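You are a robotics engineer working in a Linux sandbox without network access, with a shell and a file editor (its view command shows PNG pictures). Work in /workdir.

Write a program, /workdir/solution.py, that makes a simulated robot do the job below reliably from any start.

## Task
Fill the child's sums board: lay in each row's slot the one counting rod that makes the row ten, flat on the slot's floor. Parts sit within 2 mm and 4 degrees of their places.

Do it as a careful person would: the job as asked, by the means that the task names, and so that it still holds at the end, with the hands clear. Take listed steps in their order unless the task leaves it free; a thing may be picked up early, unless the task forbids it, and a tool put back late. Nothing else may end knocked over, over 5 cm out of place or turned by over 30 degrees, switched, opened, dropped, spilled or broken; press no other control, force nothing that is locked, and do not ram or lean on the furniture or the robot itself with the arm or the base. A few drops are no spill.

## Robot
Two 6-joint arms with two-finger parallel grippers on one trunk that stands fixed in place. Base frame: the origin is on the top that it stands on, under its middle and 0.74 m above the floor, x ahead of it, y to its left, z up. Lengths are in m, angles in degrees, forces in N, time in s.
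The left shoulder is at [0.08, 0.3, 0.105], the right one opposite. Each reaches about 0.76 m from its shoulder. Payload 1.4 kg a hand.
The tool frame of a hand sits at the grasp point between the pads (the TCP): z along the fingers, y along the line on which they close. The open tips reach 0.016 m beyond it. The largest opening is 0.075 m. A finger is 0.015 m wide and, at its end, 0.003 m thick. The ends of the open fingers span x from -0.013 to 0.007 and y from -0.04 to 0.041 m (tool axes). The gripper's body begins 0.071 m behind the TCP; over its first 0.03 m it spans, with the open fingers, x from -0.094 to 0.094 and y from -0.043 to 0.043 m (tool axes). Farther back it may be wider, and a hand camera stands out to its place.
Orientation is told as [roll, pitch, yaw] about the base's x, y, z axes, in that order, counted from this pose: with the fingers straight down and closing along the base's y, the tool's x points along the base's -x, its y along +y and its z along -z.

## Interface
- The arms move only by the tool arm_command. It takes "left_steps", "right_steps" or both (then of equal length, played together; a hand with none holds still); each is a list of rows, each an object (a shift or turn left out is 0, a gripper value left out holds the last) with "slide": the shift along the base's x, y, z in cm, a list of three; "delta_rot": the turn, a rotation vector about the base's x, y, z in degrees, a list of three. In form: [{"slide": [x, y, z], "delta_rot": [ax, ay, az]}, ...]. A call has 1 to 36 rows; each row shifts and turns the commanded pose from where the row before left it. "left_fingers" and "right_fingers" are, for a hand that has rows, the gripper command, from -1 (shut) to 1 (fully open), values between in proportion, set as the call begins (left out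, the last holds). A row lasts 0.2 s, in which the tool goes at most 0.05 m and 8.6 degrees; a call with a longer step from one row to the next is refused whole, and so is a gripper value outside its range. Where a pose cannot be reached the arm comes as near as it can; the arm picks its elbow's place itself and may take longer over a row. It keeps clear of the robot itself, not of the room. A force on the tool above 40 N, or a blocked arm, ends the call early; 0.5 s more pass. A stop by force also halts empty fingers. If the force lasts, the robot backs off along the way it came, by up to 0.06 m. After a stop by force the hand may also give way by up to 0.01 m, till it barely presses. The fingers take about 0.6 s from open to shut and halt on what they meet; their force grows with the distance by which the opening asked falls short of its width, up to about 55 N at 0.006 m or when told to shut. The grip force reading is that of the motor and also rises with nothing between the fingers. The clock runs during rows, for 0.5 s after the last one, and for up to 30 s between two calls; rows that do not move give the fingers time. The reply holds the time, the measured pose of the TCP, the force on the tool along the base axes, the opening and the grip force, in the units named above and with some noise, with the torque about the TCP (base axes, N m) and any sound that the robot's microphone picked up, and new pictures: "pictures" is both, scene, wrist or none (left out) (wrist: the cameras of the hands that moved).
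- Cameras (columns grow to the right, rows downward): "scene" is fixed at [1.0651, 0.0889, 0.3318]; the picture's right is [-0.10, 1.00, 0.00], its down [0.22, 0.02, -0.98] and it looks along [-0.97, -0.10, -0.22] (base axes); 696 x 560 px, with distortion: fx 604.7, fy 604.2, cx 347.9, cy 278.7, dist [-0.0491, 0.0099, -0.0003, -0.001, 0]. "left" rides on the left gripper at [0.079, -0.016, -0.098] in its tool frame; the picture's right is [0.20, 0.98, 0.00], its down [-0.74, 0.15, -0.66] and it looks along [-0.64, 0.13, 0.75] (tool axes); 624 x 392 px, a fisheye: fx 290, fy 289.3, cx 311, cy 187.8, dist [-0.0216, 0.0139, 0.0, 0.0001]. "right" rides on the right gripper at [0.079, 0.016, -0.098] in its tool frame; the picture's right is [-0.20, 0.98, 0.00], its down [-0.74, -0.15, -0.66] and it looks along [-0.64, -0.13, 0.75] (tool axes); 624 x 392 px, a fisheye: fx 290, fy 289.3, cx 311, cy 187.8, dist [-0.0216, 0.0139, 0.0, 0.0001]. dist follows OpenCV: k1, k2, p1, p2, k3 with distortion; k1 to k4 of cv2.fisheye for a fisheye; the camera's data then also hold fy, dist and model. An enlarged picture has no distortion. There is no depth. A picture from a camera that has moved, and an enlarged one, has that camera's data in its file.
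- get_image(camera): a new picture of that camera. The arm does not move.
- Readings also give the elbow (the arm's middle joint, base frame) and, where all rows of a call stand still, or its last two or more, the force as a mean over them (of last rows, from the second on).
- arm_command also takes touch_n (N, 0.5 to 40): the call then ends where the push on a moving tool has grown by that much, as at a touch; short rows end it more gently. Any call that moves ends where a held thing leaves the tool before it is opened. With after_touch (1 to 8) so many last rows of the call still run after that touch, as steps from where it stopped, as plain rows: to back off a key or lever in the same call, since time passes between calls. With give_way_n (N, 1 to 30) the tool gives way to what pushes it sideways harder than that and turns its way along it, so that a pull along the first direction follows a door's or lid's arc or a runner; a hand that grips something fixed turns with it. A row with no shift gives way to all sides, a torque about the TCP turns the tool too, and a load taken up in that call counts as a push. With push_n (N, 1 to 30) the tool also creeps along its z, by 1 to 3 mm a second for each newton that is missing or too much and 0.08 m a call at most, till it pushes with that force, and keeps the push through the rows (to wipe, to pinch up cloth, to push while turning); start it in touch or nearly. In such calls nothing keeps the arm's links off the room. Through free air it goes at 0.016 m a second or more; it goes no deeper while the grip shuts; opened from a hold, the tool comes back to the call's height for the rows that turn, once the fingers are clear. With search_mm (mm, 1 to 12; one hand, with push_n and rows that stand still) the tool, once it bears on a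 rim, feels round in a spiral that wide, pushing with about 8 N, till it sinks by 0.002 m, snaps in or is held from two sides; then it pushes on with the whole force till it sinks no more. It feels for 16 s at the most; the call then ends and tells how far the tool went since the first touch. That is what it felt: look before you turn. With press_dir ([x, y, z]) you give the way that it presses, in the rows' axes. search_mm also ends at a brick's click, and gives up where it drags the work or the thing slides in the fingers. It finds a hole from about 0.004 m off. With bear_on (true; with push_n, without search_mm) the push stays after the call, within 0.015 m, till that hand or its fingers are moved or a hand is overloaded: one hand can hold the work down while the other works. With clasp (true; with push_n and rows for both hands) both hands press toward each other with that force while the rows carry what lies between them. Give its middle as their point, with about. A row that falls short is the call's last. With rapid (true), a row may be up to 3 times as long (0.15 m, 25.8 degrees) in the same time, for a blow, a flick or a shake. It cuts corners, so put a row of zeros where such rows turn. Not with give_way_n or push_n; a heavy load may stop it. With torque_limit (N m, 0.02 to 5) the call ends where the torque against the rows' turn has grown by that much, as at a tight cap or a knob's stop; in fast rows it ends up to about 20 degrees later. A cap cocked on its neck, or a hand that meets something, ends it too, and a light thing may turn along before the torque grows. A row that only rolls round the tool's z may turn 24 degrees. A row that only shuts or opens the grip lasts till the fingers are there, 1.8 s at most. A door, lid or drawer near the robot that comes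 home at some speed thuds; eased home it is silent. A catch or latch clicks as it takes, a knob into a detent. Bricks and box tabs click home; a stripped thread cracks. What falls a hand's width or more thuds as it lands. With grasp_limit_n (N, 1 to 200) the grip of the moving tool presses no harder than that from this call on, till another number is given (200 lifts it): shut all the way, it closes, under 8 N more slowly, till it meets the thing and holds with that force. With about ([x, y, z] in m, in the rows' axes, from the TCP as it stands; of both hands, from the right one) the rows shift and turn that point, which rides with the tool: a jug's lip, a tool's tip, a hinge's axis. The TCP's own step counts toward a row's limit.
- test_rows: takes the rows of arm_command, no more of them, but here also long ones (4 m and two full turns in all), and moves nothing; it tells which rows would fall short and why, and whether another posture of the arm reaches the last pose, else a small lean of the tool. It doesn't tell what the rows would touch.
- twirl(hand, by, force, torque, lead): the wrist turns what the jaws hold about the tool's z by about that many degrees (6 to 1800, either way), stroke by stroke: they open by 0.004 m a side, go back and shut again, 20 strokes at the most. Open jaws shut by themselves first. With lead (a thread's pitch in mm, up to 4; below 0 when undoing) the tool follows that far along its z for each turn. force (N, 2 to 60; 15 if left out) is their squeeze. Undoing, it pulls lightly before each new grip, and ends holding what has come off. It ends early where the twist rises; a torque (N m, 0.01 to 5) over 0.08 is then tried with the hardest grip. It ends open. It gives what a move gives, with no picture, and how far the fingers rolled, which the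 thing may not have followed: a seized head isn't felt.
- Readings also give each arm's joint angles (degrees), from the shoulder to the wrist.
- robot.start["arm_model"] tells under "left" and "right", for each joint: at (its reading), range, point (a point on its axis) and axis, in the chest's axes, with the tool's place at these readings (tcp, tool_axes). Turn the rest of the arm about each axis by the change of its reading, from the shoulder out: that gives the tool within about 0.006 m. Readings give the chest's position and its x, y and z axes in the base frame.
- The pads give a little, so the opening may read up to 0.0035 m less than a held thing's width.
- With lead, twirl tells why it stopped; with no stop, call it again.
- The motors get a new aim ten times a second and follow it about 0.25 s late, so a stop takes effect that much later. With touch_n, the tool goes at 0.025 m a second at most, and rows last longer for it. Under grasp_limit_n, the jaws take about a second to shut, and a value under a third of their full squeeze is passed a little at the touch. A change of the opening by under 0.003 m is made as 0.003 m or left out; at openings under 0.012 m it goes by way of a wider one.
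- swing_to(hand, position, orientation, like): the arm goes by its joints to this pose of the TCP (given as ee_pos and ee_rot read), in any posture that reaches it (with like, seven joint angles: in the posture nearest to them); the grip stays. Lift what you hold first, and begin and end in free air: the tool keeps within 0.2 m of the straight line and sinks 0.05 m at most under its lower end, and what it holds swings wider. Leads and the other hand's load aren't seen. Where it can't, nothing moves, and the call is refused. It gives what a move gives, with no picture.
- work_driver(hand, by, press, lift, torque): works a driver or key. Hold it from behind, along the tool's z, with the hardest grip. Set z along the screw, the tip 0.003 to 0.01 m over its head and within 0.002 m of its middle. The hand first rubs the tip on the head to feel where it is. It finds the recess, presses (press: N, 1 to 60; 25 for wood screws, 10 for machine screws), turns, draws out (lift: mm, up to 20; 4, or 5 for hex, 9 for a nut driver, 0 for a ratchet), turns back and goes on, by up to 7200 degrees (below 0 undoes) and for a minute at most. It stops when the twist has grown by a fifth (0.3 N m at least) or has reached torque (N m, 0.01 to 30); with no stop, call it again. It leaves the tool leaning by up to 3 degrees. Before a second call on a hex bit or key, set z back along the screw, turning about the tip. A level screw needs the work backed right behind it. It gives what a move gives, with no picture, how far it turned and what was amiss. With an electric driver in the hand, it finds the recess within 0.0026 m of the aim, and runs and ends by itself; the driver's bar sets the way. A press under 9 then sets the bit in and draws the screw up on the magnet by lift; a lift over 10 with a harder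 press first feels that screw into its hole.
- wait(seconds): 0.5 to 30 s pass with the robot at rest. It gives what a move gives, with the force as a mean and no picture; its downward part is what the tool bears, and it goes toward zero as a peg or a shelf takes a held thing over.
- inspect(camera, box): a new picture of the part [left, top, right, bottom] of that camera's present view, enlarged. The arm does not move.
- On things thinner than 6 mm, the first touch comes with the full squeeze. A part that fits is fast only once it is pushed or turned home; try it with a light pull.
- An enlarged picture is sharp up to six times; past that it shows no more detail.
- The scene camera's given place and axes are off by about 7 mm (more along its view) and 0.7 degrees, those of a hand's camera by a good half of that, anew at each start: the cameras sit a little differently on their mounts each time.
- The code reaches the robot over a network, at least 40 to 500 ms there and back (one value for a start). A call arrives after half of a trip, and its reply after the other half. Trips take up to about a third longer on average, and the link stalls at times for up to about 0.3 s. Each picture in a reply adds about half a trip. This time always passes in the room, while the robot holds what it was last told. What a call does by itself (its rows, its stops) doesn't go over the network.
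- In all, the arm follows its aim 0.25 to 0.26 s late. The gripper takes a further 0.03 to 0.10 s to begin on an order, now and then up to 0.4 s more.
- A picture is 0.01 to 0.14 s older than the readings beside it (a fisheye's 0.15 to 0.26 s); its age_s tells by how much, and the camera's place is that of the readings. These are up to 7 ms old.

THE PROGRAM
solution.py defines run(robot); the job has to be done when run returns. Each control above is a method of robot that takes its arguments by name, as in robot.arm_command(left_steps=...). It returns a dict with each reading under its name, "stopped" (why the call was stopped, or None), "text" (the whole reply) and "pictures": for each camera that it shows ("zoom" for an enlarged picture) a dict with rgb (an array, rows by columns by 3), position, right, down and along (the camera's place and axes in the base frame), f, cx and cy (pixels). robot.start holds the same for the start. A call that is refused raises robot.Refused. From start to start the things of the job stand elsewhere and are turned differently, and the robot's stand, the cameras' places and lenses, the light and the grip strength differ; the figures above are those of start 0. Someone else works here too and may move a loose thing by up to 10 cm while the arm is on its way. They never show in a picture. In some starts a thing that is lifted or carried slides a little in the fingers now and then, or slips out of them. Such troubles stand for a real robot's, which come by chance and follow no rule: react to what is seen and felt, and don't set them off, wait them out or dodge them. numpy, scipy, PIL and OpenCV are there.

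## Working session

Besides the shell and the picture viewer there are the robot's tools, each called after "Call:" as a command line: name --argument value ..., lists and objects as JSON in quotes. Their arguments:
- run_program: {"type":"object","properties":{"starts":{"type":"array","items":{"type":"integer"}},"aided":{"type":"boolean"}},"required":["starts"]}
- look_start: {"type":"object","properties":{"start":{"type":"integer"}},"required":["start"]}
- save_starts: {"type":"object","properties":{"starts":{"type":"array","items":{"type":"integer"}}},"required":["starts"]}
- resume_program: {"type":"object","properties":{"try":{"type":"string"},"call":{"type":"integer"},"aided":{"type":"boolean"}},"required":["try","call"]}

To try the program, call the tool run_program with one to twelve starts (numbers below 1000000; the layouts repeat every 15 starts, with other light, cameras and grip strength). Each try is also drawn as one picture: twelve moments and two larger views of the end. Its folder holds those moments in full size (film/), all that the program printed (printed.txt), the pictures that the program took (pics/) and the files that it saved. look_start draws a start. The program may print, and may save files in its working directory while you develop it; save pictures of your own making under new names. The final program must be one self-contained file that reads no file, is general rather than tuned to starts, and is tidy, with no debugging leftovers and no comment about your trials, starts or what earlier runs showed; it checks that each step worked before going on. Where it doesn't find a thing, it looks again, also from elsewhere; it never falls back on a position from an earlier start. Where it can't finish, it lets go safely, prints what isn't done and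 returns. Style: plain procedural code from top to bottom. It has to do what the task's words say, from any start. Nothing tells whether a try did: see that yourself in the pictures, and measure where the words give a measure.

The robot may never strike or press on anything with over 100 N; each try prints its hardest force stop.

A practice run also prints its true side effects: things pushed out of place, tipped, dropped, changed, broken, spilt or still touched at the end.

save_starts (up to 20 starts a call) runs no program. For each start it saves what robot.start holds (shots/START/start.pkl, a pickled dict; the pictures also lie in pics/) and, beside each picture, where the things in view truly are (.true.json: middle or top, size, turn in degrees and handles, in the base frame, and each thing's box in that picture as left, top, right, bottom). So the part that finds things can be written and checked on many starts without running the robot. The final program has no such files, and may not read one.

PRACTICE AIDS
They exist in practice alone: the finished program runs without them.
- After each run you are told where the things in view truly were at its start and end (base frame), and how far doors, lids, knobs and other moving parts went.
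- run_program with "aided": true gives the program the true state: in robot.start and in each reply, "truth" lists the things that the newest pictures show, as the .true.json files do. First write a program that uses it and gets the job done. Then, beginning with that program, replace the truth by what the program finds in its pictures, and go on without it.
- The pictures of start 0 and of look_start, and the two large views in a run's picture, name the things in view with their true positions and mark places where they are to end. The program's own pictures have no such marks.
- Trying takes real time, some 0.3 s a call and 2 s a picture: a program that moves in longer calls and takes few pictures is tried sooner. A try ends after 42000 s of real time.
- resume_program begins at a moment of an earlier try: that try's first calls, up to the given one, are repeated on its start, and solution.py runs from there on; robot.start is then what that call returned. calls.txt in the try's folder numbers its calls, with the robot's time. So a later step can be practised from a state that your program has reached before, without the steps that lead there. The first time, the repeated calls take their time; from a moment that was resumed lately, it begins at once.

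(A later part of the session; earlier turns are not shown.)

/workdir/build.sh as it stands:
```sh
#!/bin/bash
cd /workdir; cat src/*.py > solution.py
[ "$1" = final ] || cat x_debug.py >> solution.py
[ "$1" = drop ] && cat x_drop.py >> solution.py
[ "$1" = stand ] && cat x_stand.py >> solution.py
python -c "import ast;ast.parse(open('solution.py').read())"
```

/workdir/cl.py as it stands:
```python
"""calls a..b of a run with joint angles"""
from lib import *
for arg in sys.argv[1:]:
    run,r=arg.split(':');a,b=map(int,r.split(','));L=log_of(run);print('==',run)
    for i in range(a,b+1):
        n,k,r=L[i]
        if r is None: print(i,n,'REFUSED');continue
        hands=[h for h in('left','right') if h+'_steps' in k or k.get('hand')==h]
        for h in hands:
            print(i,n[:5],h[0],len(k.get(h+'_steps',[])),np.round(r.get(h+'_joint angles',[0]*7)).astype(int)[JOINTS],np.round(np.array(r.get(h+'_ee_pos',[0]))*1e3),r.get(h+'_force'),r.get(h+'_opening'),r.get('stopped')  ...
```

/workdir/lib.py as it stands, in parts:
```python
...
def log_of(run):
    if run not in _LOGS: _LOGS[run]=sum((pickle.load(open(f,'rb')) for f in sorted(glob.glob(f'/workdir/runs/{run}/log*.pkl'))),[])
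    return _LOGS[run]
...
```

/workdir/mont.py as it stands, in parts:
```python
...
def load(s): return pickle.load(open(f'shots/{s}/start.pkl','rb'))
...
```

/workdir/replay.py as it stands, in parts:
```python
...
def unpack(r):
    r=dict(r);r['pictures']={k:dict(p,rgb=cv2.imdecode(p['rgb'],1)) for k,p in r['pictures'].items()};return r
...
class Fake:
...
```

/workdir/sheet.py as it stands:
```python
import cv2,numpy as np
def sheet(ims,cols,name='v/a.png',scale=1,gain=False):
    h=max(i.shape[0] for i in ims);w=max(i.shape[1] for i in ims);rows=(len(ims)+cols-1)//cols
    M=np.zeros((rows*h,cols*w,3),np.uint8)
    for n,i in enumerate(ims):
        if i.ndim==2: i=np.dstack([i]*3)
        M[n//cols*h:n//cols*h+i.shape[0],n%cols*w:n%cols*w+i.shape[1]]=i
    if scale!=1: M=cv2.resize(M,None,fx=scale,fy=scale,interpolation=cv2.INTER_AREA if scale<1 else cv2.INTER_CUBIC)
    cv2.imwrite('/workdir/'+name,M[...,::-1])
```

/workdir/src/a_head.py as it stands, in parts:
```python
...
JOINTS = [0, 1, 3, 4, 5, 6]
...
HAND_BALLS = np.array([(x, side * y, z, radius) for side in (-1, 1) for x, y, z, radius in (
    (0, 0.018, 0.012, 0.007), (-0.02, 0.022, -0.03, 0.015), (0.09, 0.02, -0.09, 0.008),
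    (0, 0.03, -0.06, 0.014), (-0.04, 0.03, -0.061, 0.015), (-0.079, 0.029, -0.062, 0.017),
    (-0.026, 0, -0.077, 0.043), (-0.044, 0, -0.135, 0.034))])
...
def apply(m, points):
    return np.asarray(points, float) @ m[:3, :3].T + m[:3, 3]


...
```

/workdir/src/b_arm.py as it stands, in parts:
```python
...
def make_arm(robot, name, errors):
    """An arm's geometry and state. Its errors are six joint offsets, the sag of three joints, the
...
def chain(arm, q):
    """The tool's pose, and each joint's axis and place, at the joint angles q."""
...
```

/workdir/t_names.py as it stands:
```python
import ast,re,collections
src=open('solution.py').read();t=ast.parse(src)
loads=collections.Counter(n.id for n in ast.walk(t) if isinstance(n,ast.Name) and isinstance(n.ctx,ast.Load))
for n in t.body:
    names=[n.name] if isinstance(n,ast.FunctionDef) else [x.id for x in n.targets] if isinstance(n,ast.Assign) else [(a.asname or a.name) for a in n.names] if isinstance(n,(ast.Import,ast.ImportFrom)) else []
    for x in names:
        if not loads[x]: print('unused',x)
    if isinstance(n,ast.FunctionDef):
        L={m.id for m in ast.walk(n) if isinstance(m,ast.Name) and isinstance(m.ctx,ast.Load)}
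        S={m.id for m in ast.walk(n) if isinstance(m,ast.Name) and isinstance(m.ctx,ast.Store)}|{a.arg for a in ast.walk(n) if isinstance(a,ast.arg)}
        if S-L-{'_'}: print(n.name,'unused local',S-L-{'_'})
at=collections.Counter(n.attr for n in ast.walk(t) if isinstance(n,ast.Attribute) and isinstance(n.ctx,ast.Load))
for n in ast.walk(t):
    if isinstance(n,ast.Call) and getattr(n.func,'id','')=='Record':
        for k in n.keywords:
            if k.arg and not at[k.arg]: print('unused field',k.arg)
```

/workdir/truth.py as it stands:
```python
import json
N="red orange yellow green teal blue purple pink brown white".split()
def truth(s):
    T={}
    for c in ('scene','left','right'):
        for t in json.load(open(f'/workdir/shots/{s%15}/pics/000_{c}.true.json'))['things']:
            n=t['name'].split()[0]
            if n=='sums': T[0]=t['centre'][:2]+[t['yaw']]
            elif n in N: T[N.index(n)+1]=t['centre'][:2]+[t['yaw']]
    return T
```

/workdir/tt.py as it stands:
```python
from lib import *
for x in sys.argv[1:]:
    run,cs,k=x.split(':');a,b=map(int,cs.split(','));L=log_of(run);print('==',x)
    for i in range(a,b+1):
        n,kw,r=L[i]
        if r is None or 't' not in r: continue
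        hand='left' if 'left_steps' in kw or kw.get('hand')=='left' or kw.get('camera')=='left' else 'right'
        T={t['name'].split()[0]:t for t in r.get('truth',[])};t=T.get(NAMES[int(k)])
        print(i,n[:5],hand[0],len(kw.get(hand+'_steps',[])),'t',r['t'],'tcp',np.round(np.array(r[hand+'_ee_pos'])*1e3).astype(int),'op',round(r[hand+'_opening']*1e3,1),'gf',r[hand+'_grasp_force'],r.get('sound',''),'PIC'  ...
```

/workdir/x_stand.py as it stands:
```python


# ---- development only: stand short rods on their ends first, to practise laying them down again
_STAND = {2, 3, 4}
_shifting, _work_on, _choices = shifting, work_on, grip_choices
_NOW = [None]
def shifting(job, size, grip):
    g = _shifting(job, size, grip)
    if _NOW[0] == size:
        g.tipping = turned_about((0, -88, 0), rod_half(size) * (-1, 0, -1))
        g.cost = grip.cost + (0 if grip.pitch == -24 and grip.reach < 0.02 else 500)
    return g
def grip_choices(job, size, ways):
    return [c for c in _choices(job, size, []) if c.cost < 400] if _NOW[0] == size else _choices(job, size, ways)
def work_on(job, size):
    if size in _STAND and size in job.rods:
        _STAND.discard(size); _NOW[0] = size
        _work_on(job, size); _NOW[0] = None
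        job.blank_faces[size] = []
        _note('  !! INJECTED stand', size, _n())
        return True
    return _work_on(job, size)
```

```bash
cd /workdir && sed -n 68,100p runs/022_start63/notes.txt | cut -c1-190; python cl.py 022_start63:181,192;  python tt.py 022_start63:186,210:2 022_start65:116,128:4 | cut -c1-150; sed -n 38,66p runs/022_start65/notes.txt | cut -c1-190
```

```text
  !! tip [0.0, -88.0] [180.0, 76.0] 0
 took 2 #180 (16.8, [0.0, 0.1, 0.0, -0.8, 0.0, 0.9])
  !! #183 arm_command stopped in row 7 (left hand): the force on the tool passed its limit at 43 N (the readings are from after the stop); the commanded pose is now the measured one []
  !! REFUSED swing_to it found no way there; nothing moved
  !! #188 arm_command stopped in row 4 (left hand): the arm was blocked; the commanded pose is now the measured one []
  !! follow #191 2 moved set_down
  !! set_down 2 #191 True
  !! INJECTED stand 2 #191
ROD 1 #192 t 0 ('left', 10.2, 'turn', [0, 0, 0], 'pitch', 0, 'roll', 0, 'reach', 9, 'open', 32, (180, 1))
 took 1 #199 (16.8, [0.0, 0.0, 0.0, -1.1, 0.0, -0.8])
  glide #202 near [-6.5, -6.9, 3.9] far [-6.4, 8.2] rp [15.1, 13.9] TRUE [-1, -4, 16] 5 13 21
  bear #204 near [1.0, -1.3, -8.7] far [-1.3, -8.7] rp [-0.3, -0.0]
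  seated 1 #207 lay_rod
ROD 3 #208 t 0 ('left', 7.0, 'turn', [0, 0, 0], 'pitch', 0, 'roll', 0, 'reach', 27, 'open', 32, None)
  !! tip [-58.0, 0.0] [240.0, 218.0] 1
 took 3 #214 (16.8, [0.0, -0.1, 0.0, 1.0, 0.0, -1.2])
  !! follow #220 3 moved set_down
  !! set_down 3 #220 True
ROD 3 #221 t 0 ('left', 7.0, 'turn', [0, 0, 0], 'pitch', 0, 'roll', 0, 'reach', 27, 'open', 32, None)
  !! tip [-58.0, 0.0] [240.0, 218.0] 2
  !! others moved #222
 !! NOT TAKEN 3 #222 False
ROD 3 #223 t 0 ('left', 7.0, 'turn', [0, 0, 0], 'pitch', 0, 'roll', 0, 'reach', 27, 'open', 32, None)
  !! tip [-58.0, 0.0] [240.0, 218.0] 2
 took 3 #228 (16.8, [0.0, 0.4, 0.0, -1.9, 0.0, 1.3])
  !! follow #233 3 moved set_down
  !! set_down 3 #233 True
ROD 3 #234 t 0 ('left', 0.2, 'turn', [0, 0, 0], 'pitch', 0, 'roll', 0, 'reach', 27, 'open', 32, (180, 1))
 took 3 #240 (16.8, [0.0, 0.2, 0.0, 1.3, 0.0, 0.6])
  glide #242 near [-5.3, -5.5, 5.3] far [-4.6, 10.9] rp [15.1, 6.0] TRUE [-2, -2, 17] 6 15 17
  bear #244 near [-0.2, -0.4, -8.2] far [-0.6, -7.8] rp [-0.4, 0.4]
  seated 3 #247 lay_rod
ROD 2 #248 t 0 ('left', 7.0, 'turn', [0, 0, 0], 'pitch', 0, 'roll', 0, 'reach', 18, 'open', 32, None)
== 022_start63
181 arm_c l 33 [-58   9 142  32  26  80] [320. 395.  76.] [-0.1, 2.8, -0.1] 0.0168  
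182 arm_c l 13 [-60  16 144  24  16  79] [320. 403.  72.] [-14.8, -2.2, 30.6] 0.0168  
183 arm_c l 7 [-61  21 144  19   0  79] [313. 416.  99.] [-0.2, 0.0, 2.2] 0.0168 stopped in row 7 (left hand): the force on the tool passed its limit at 43 N (the readings are from after the stop); the commanded pose is now the measured one 
184 swing_to REFUSED
185 swing r 0 [  0 -16  54  85  90   0] [ 290. -301.  416.] [-0.1, -0.7, 0.3] 0.032  
186 arm_c l 3 [-62  21 145  15   1  81] [313. 417.  96.] [-2.4, -1.3, 7.2] 0.0256  
187 arm_c l 4 [-66  32 125  72   8  19] [303. 433. 104.] [10.8, -3.3, 13.2] 0.026  
188 arm_c l 7 [-66  30 126  71   8  22] [303. 432. 107.] [0.5, -1.3, 0.9] 0.032 stopped in row 4 (left hand): the arm was blocked; the commanded pose is now the measured one 
189 swing l 0 [-65  30 126  70   8  22] [304. 431. 107.] [-0.6, 0.0, 0.7] 0.032  
190 swing r 0 [  0 -16  54  85  90   0] [ 290. -300.  416.] [0.1, 0.0, 0.4] 0.032  
192 test_ l 28 [0 0 0 0 0 0] [0.] None None  
== 022_start63:186,210:2
186 arm_c l 3 t 581.7 tcp [313 417  96] op 25.6 gf 0.0   
187 arm_c l 4 t 583.2 tcp [303 433 104] op 26.0 gf 0.1   
188 arm_c l 7 t 584.5 tcp [303 432 107] op 32.0 gf 0.0  PIC (array([334, 409,  18]), -28.0, 90, [0.0, 0.036])
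189 swing l 0 t 585.4 tcp [304 431 107] op 32.0 gf 0.1   
190 swing r 0 t 586.2 tcp [ 290 -300  416] op 32.0 gf 0.1   
193 arm_c l 36 t 595.5 tcp [266 163  39] op 32.0 gf 0.1   
194 arm_c l 28 t 601.8 tcp [210  26  75] op 32.0 gf 0.0  PIC (array([359, 396,   9]), 156.0, 0, [0.0, 0.018])
195 arm_c l 6 t 603.9 tcp [209  26  46] op 32.0 gf 0.1  PIC (array([359, 396,   9]), 156.0, 0, [0.0, 0.018])
196 arm_c l 8 t 606.2 tcp [208  25  24] op 32.0 gf 0.1  PIC (array([359, 396,   9]), 156.0, 0, [0.0, 0.018])
197 arm_c l 4 t 607.8 tcp [208  26  28] op 32.0 gf 0.0  PIC (array([359, 396,   9]), 156.0, 0, [0.0, 0.018])
198 arm_c l 3 t 609.3 tcp [208  26  28] op 16.8 gf 57.0   
199 arm_c l 8 t 611.5 tcp [210  29  73] op 16.8 gf 56.9  PIC (array([359, 396,   9]), 156.0, 0, [0.0, 0.018])
200 arm_c l 36 t 619.7 tcp [238 318  78] op 16.8 gf 56.9   
201 arm_c l 8 t 621.9 tcp [229 331  76] op 16.8 gf 56.9  PIC (array([359, 396,   9]), 156.0, 0, [0.0, 0.018])
202 arm_c l 10 t 625.0 tcp [230 330  48] op 16.8 gf 56.8  PIC (array([359, 396,   9]), 156.0, 0, [0.0, 0.018])
203 arm_c l 36 t 633.2 tcp [234 327  34] op 16.8 gf 57.2   
204 arm_c l 19 t 637.7 tcp [229 335  34] op 16.8 gf 56.7   
205 arm_c l 3 t 639.1 tcp [229 335  34] op 26.0 gf 0.1   
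206 arm_c l 5 t 640.8 tcp [228 336  65] op 26.0 gf 0.2   
207 arm_c l 5 t 642.4 tcp [228 338  95] op 32.0 gf 0.1  PIC (array([359, 396,   9]), 156.0, 0, [0.0, 0.018])
209 arm_c l 36 t 653.0 tcp [265  14  85] op 32.0 gf 0.1   
210 arm_c l 13 t 656.2 tcp [206 -60  73] op 32.0 gf 0.0  PIC (array([359, 396,   9]), 156.0, 0, [0.0, 0.018])
== 022_start65:116,128:4
116 arm_c l 36 t 366.2 tcp [345 315 117] op 31.7 gf 0.0   
117 arm_c l 11 t 369.1 tcp [371 321 125] op 31.7 gf 0.1  PIC (array([366, 337,  36]), -89.0, 90, [0.0, 0.072])
118 arm_c l 8 t 372.0 tcp [367 314  90] op 31.7 gf 0.0  PIC (array([366, 337,  36]), -89.0, 90, [0.0, 0.072])
119 arm_c l 8 t 374.4 tcp [367 328  72] op 31.7 gf 0.1  PIC (array([366, 337,  36]), -89.0, 90, [0.0, 0.072])
120 arm_c l 3 t 375.9 tcp [368 328  72] op 17.0 gf 57.9   
121 arm_c l 7 t 378.0 tcp [370 330 119] op 17.0 gf 58.2  PIC (array([371, 338,  82]), 13.0, 90, [0.046, 0.118])
122 arm_c l 36 t 385.3 tcp [328 352 107] op 0.0 gf 44.3   
123 swing l 0 t 386.2 tcp [328 353 107] op 0.0 gf 44.4   
124 swing r 0 t 387.1 tcp [ 293 -305  410] op 32.0 gf 0.0   
125 arm_c l 3 t 388.4 tcp [327 352 107] op 25.9 gf 0.1   
126 arm_c l 4 t 390.1 tcp [328 335 131] op 25.9 gf 0.1   
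127 arm_c l 5 t 391.9 tcp [328 333 160] op 32.0 gf 0.1  PIC 
  !! tip [0.0, -88.0] [256.0, -100.0] 0
 took 4 #109 (16.6, [0.0, -0.3, 0.0, 1.2, 0.0, -1.7])
  !! set_down 4 #114 True
  !! INJECTED stand 4 #114
ROD 4 #115 t 0 ('left', 27.5, 'turn', [0, 0, 180], 'pitch', 58, 'roll', 0, 'reach', 60, 'open', 32, None)
  !! tip [0.0, 31.0] [310.0, -100.0] 0
 took 4 #121 (17.0, [0.0, -0.2, 0.0, -1.1, 0.0, 1.6])
  !! #122 arm_command stopped in row 28 (left hand): the held thing left the tool; the commanded pose is now the measured one []
  !! follow #127 4 moved set_down
  !! set_down 4 #127 True
ROD 3 #128 t 0 ('left', 8.0, 'turn', [0, 0, 180], 'pitch', -24, 'roll', -8, 'reach', 12, 'open', 32, None)
  !! tip [0.0, -88.0] [245.0, -75.0] 0
 took 3 #134 (17.0, [0.0, -0.2, 0.0, -0.6, 0.0, 1.1])
  !! follow #141 3 moved set_down
  !! set_down 3 #141 True
  !! INJECTED stand 3 #141
ROD 2 #142 t 0 ('left', 2.9, 'turn', [0, 0, 180], 'pitch', -24, 'roll', 0, 'reach', 18, 'open', 32, None)
  !! tip [0.0, -88.0] [199.0, -81.0] 0
 took 2 #150 (17.0, [0.0, -0.2, 0.0, 1.6, 0.0, 0.1])
  !! #152 arm_command stopped in row 10 (left hand): the force on the tool passed its limit at 40 N (the readings are from after the stop); the commanded pose is now the measured one []
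  !! #155 arm_command stopped in row 6 (left hand): the force on the tool passed its limit at 48 N (the readings are from after the stop); the commanded pose is now the measured one []
  !! #159 arm_command None ['each, approached as far as the arm can: row 2 (row 2: joint 5 at its end (1 is at the shoulder); short by 0.008 m and 1.0 degrees)']
  !! follow #162 2 UNSEEN set_down
  !! set_down 2 #162 False
  !! INJECTED stand 2 #162
ROD 2 #162 t 494 None
find #164 [2] missing [] fingers [5, 4]
ROD 2 #166 t 0 ('left', 7.0, 'turn', [0, 0, 180], 'pitch', 0, 'roll', 0, 'reach', 18, 'open', 32, None)
  !! tip [-58.0, 0.0] [-258.0, -70.0] 0
```

```bash
cd /workdir && cat > t_fa.py <<'E'
from lib import *
for arg in sys.argv[1:]:
    run,ns=arg.split(':');L=log_of(run);st=L[0][2]
    for n in map(int,ns.split(',')):
        h='left' if 'left_steps' in L[n][1] else 'right';arm=make_arm(Record(start=st),h,np.zeros(17))
        q=np.array(L[n][2][h+'_joint angles'])[JOINTS];tool,ax,P=chain(arm,q)
        print(run,n,q,'F',L[n][2][h+'_force'],'tcp',(tool[:3,3]*1e3).round(),'joints',(P[2:]*1e3).round().tolist(),'low ball',((apply(tool,HAND_BALLS[:,:3])[:,2]-HAND_BALLS[:,3])*1e3).round()[:8],L[n][2]['stopped'])
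E
python t_fa.py 022_start63:181,182,183,187,188 022_start64:168,169,170,174 022_start65:151,152,155
```

```text
022_start63 181 [-57.6   8.6 141.9  31.6  25.5  79.6] F [-0.1, 2.8, -0.1] tcp [321. 396.  76.] joints [[92.0, 350.0, 366.0], [185.0, 496.0, 183.0], [204.0, 527.0, 107.0], [210.0, 476.0, 93.0]] low ball [ 67.  59. 190.  92.  56.  19.  43.  61.] None
022_start63 182 [-59.7  15.5 143.9  24.1  16.4  79.4] F [-14.8, -2.2, 30.6] tcp [319. 403.  73.] joints [[106.0, 378.0, 360.0], [178.0, 501.0, 151.0], [195.0, 531.0, 75.0], [204.0, 480.0, 68.0]] low ball [ 64.  50. 178.  79.  40.   1.  27.  35.] None
022_start63 183 [-61.3  21.4 144.4  19.   -0.2  78.8] F [-0.2, 0.0, 2.2] tcp [313. 416.  99.] joints [[116.0, 402.0, 351.0], [173.0, 506.0, 128.0], [189.0, 535.0, 51.0], [201.0, 483.0, 55.0]] low ball [ 94.  66. 182.  88.  47.   6.  30.  21.] stopped in row 7 (left hand): the force on the tool passed its limit at 43 N (the readings are from after the stop); the commanded pose is now the measured one
022_start63 187 [-65.7  32.1 125.   71.9   7.9  18.8] F [10.8, -3.3, 13.2] tcp [303. 433. 104.] joints [[126.0, 446.0, 329.0], [188.0, 583.0, 127.0], [176.0, 556.0, 48.0], [195.0, 515.0, 75.0]] low ball [102.  81. 194. 106.  68.  30.  44.  41.] None
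022_start63 188 [-65.5  30.5 126.   70.6   7.7  22.1] F [0.5, -1.3, 0.9] tcp [303. 431. 107.] joints [[124.0, 440.0, 333.0], [187.0, 579.0, 132.0], [176.0, 554.0, 53.0], [195.0, 512.0, 78.0]] low ball [106.  84. 199. 109.  71.  33.  47.  45.] stopped in row 4 (left hand): the arm was blocked; the commanded pose is now the measured one
022_start64 168 [-76.2  13.6 135.7  35.   26.2  85.4] F [-0.6, 2.6, -0.6] tcp [283. 500.  74.] joints [[80.0, 380.0, 362.0], [122.0, 551.0, 182.0], [130.0, 584.0, 105.0], [151.0, 537.0, 92.0]] low ball [ 62.  54. 187.  87.  50.  14.  42.  60.] None
022_start64 169 [-78.5  19.5 137.4  31.2  18.4  82.9] F [-12.8, -8.9, 30.0] tcp [276. 503.  69.] joints [[81.0, 406.0, 354.0], [112.0, 554.0, 152.0], [117.0, 582.0, 73.0], [142.0, 536.0, 68.0]] low ball [ 58.  44. 174.  73.  34.  -5.  25.  35.] None
022_start64 170 [-81.5  22.7 139.2  29.7   4.2  81.1] F [0.6, -1.8, 1.8] tcp [262. 512.  94.] joints [[78.0, 421.0, 349.0], [98.0, 552.0, 135.0], [101.0, 576.0, 54.0], [130.0, 532.0, 59.0]] low ball [ 85.  60. 181.  83.  42.   1.  31.  26.] stopped in row 7 (left hand): the force on the tool passed its limit at 43 N (the readings are from after the stop); the commanded pose is now the measured one
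022_start64 174 [-82.2  27.6 125.6  61.6   6.1  44.6] F [0.3, 0.0, -0.1] tcp [260. 521. 115.] joints [[79.0, 441.0, 339.0], [102.0, 603.0, 148.0], [100.0, 594.0, 64.0], [130.0, 555.0, 84.0]] low ball [111.  87. 207. 112.  72.  32.  54.  50.] stopped in row 5 (left hand): the arm was blocked (forearm on something outside); the commanded pose is now the measured one
022_start65 151 [-36.7  -5.5 157.7   9.8  28.4 105.7] F [0.2, 0.7, -1.3] tcp [327. 292.  72.] joints [[56.0, 297.0, 368.0], [190.0, 397.0, 179.0], [238.0, 433.0, 121.0], [231.0, 389.0, 93.0]] low ball [ 61.  55. 187.  88.  52.  15.  41.  60.] None
022_start65 152 [-38.5   2.1 159.2  -0.6  19.6 106.1] F [-1.1, 0.8, 1.3] tcp [328. 295.  75.] joints [[83.0, 318.0, 369.0], [189.0, 403.0, 156.0], [238.0, 441.0, 99.0], [232.0, 394.0, 75.0]] low ball [ 65.  52. 182.  82.  44.   5.  32.  42.] stopped in row 10 (left hand): the force on the tool passed its limit at 40 N (the readings are from after the stop); the commanded pose is now the measured one
022_start65 155 [-40.6  13.  159.1 -14.3   3.3 109.2] F [1.5, 1.5, -0.9] tcp [323. 303.  94.] joints [[120.0, 352.0, 362.0], [191.0, 412.0, 128.0], [240.0, 454.0, 74.0], [236.0, 404.0, 57.0]] low ball [ 87.  62. 182.  85.  44.   3.  29.  23.] stopped in row 6 (left hand): the force on the tool passed its limit at 48 N (the readings are from after the stop); the commanded pose is now the measured one
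```

View /workdir/runs/022_start63/film.png

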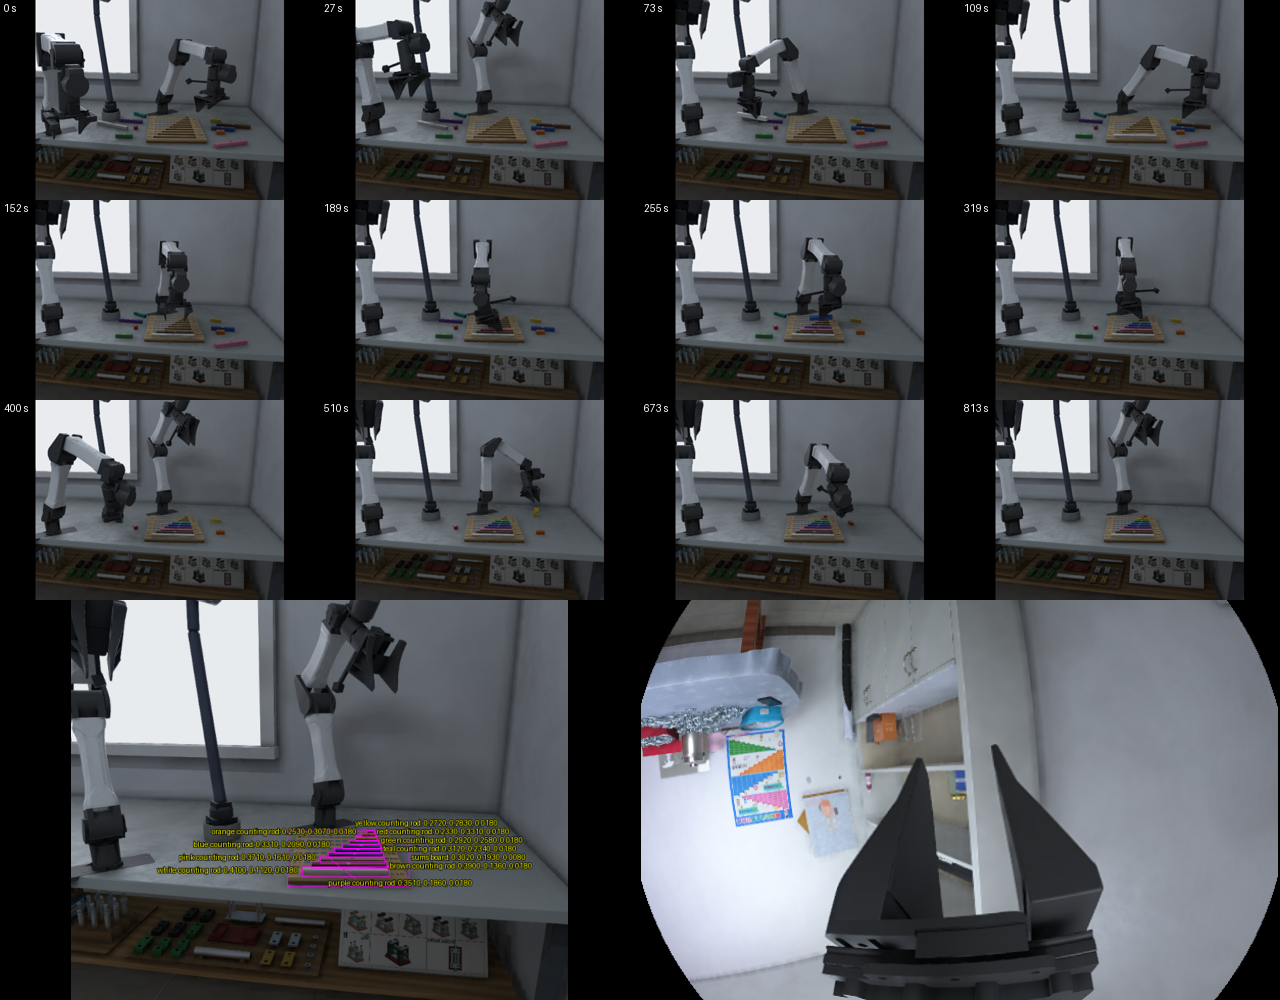

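```bash
cd /workdir && cat > t_fuzz.py <<'E'
"""runs the program against a crude stand-in robot: replays a log up to a random call, then follows commands ideally,
with pictures taken at random from the log (nearest in joint angles, or any), random stops and slips"""
import sys,pickle,glob,numpy as np,time,traceback,warnings
import replay as R
seed0,count=int(sys.argv[1]),int(sys.argv[2])
runs=sorted(glob.glob('runs/021*'))
for seed in range(seed0,seed0+count):
    rng=np.random.default_rng(seed);run=runs[rng.integers(len(runs))]
    L=sum((pickle.load(open(f,'rb')) for f in sorted(glob.glob(f'{run}/log*.pkl'))),[])
    G={};exec(''.join(open(f).read() for f in sorted(glob.glob('src/*.py'))),G);J=G['JOINTS']
    pics={h:[(np.array(r[h+'_joint angles'])[J],r['pictures'][h]) for _,_,r in L if r and h in r['pictures'] and h+'_joint angles' in r] for h in('left','right')}
    upto=int(rng.choice([0,rng.integers(8,16),rng.integers(8,60),rng.integers(8,len(L))],p=[.05,.25,.4,.3]));wild=rng.choice([0,.1,.5]);t0=time.time()
    class F:
        Refused=R.Fake.Refused
        def __init__(s):
            s.start=R.unpack(L[0][2]);s.i=0;s.last=dict(s.start);s.live=False;s.n=0
            s.arms={h:G['make_arm'](s,h,np.zeros(17)) for h in pics};s.cmd={h:a.command.copy() for h,a in s.arms.items()}
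        def pic(s,h):
            q=np.array(s.last[h+'_joint angles'])[J];d=[np.abs(q-a).sum() for a,_ in pics[h]]
            return R.unpack({'pictures':{h:pics[h][rng.integers(len(d)) if rng.uniform()<wild else int(np.argmin(d))][1]}})['pictures']
        def __getattr__(s,n):
            def f(**k):
                s.n+=1
                if time.time()-t0>float(sys.argv[3]): raise R.Stop
                hs=[h for h in pics if h+'_steps' in k]
                for h in hs:
                    assert 1<=len(k[h+'_steps'])<=36,len(k[h+'_steps'])
                    for row in k[h+'_steps']:
                        assert np.isfinite(row['slide']+row['delta_rot']).all()
                        if n=='arm_command':
                            assert np.linalg.norm(row['slide'])<=5 and np.linalg.norm(row['delta_rot'])<=8.6
                            c=s.cmd[h];s.cmd[h]=G['pose'](G['pose'](row['delta_rot'])[:3,:3]@c[:3,:3],c[:3,3]+np.array(row['slide'])/100)
                            q=G['solve'](s.arms[h],s.cmd[h],s.arms[h].q)
                            if q is not None: s.arms[h].q=q
                    assert -1<=k.get(h+'_fingers',0)<=1
                if not s.live and s.i<upto and L[s.i+1][0]==n and L[s.i+1][2] and all(h+'_steps' in L[s.i+1][1] for h in hs):
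                    s.i+=1;r=R.unpack(L[s.i][2]);s.last.update(r);return r
                s.live=True
                if n=='test_rows': return dict(text='would fall short' if rng.uniform()<.2 else 'ok',pictures={},stopped=None)
                if n=='get_image': return dict(text='',pictures=s.pic(k['camera']),stopped=None)
                stop=None
                if n=='swing_to': h=k['hand'];s.cmd[h]=G['read_pose'](s.arms[h],s.last)
                for h in hs:
                    a=s.arms[h];T=G['chain'](a,a.q)[0];ja=np.zeros(7);ja[J]=a.q
                    s.last.update({h+'_joint angles':list(ja),h+'_ee_pos':list(T[:3,3]),h+'_ee_rot':list(G['Rotation'].from_matrix(T[:3,:3]@G['READ_AS_ZERO']).as_euler('xyz',degrees=True))})
                    if h+'_fingers' in k: s.last[h+'_opening']=(k[h+'_fingers']+1)*.0375 or (.017 if rng.uniform()<.85 else 0)
                    if rng.uniform()<.04:
                        stop='stopped'
                        if s.last[h+'_opening']<.02 and rng.uniform()<.7: s.last[h+'_opening']=0
                return dict(s.last,text='',stopped=stop,pictures=s.pic(hs[0]) if k.get('pictures') else {})
            return f
    f=F();out=[];G['print']=out.append
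    with warnings.catch_warnings(record=True) as W:
        warnings.simplefilter('default')
        try: G['run'](f);end='ended'
        except R.Stop: end='time'
        except Exception: end='CRASH\n'+traceback.format_exc()[-1500:]
    print(seed,run[-2:],'replayed',f.i,'calls',f.n,'wild',wild,end,len(out),{(str(w.message)[:50],w.lineno) for w in W if 'unclosed' not in str(w.message)} or '',flush=True)
E
(OMP_NUM_THREADS=1 python t_fuzz.py 0 5 110 > v/fz0.txt 2>&1 &  OMP_NUM_THREADS=1 python t_fuzz.py 100 5 110 > v/fz1.txt 2>&1; wait); cat v/fz0.txt v/fz1.txt
```

```text
0 61 replayed 0 calls 114 wild 0.0 time 0 
1 56 replayed 12 calls 106 wild 0.5 time 0 
2 61 replayed 51 calls 165 wild 0.1 time 0 
3 60 replayed 45 calls 193 wild 0.5 time 0 
4 59 replayed 97 calls 301 wild 0.5 time 0 
100 60 replayed 14 calls 123 wild 0.1 time 0 
101 54 replayed 100 calls 178 wild 0.1 time 0 
102 56 replayed 107 calls 203 wild 0.0 time 0 
103 57 replayed 10 calls 146 wild 0.1 time 0 
104 59 replayed 14 calls 101 wild 0.0 time 0 
```

```bash
cd /workdir && ./build.sh final && python t_names.py && cp solution.py solution_clean_023.py && grep -c "" solution.py && grep -n "open(\|pickle\|truth\|_note" solution.py; (OMP_NUM_THREADS=1 nohup nice python t_fuzz.py 200 3 1200 > v/fz2.txt 2>&1 &)
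```

```text
unused run
1825
```

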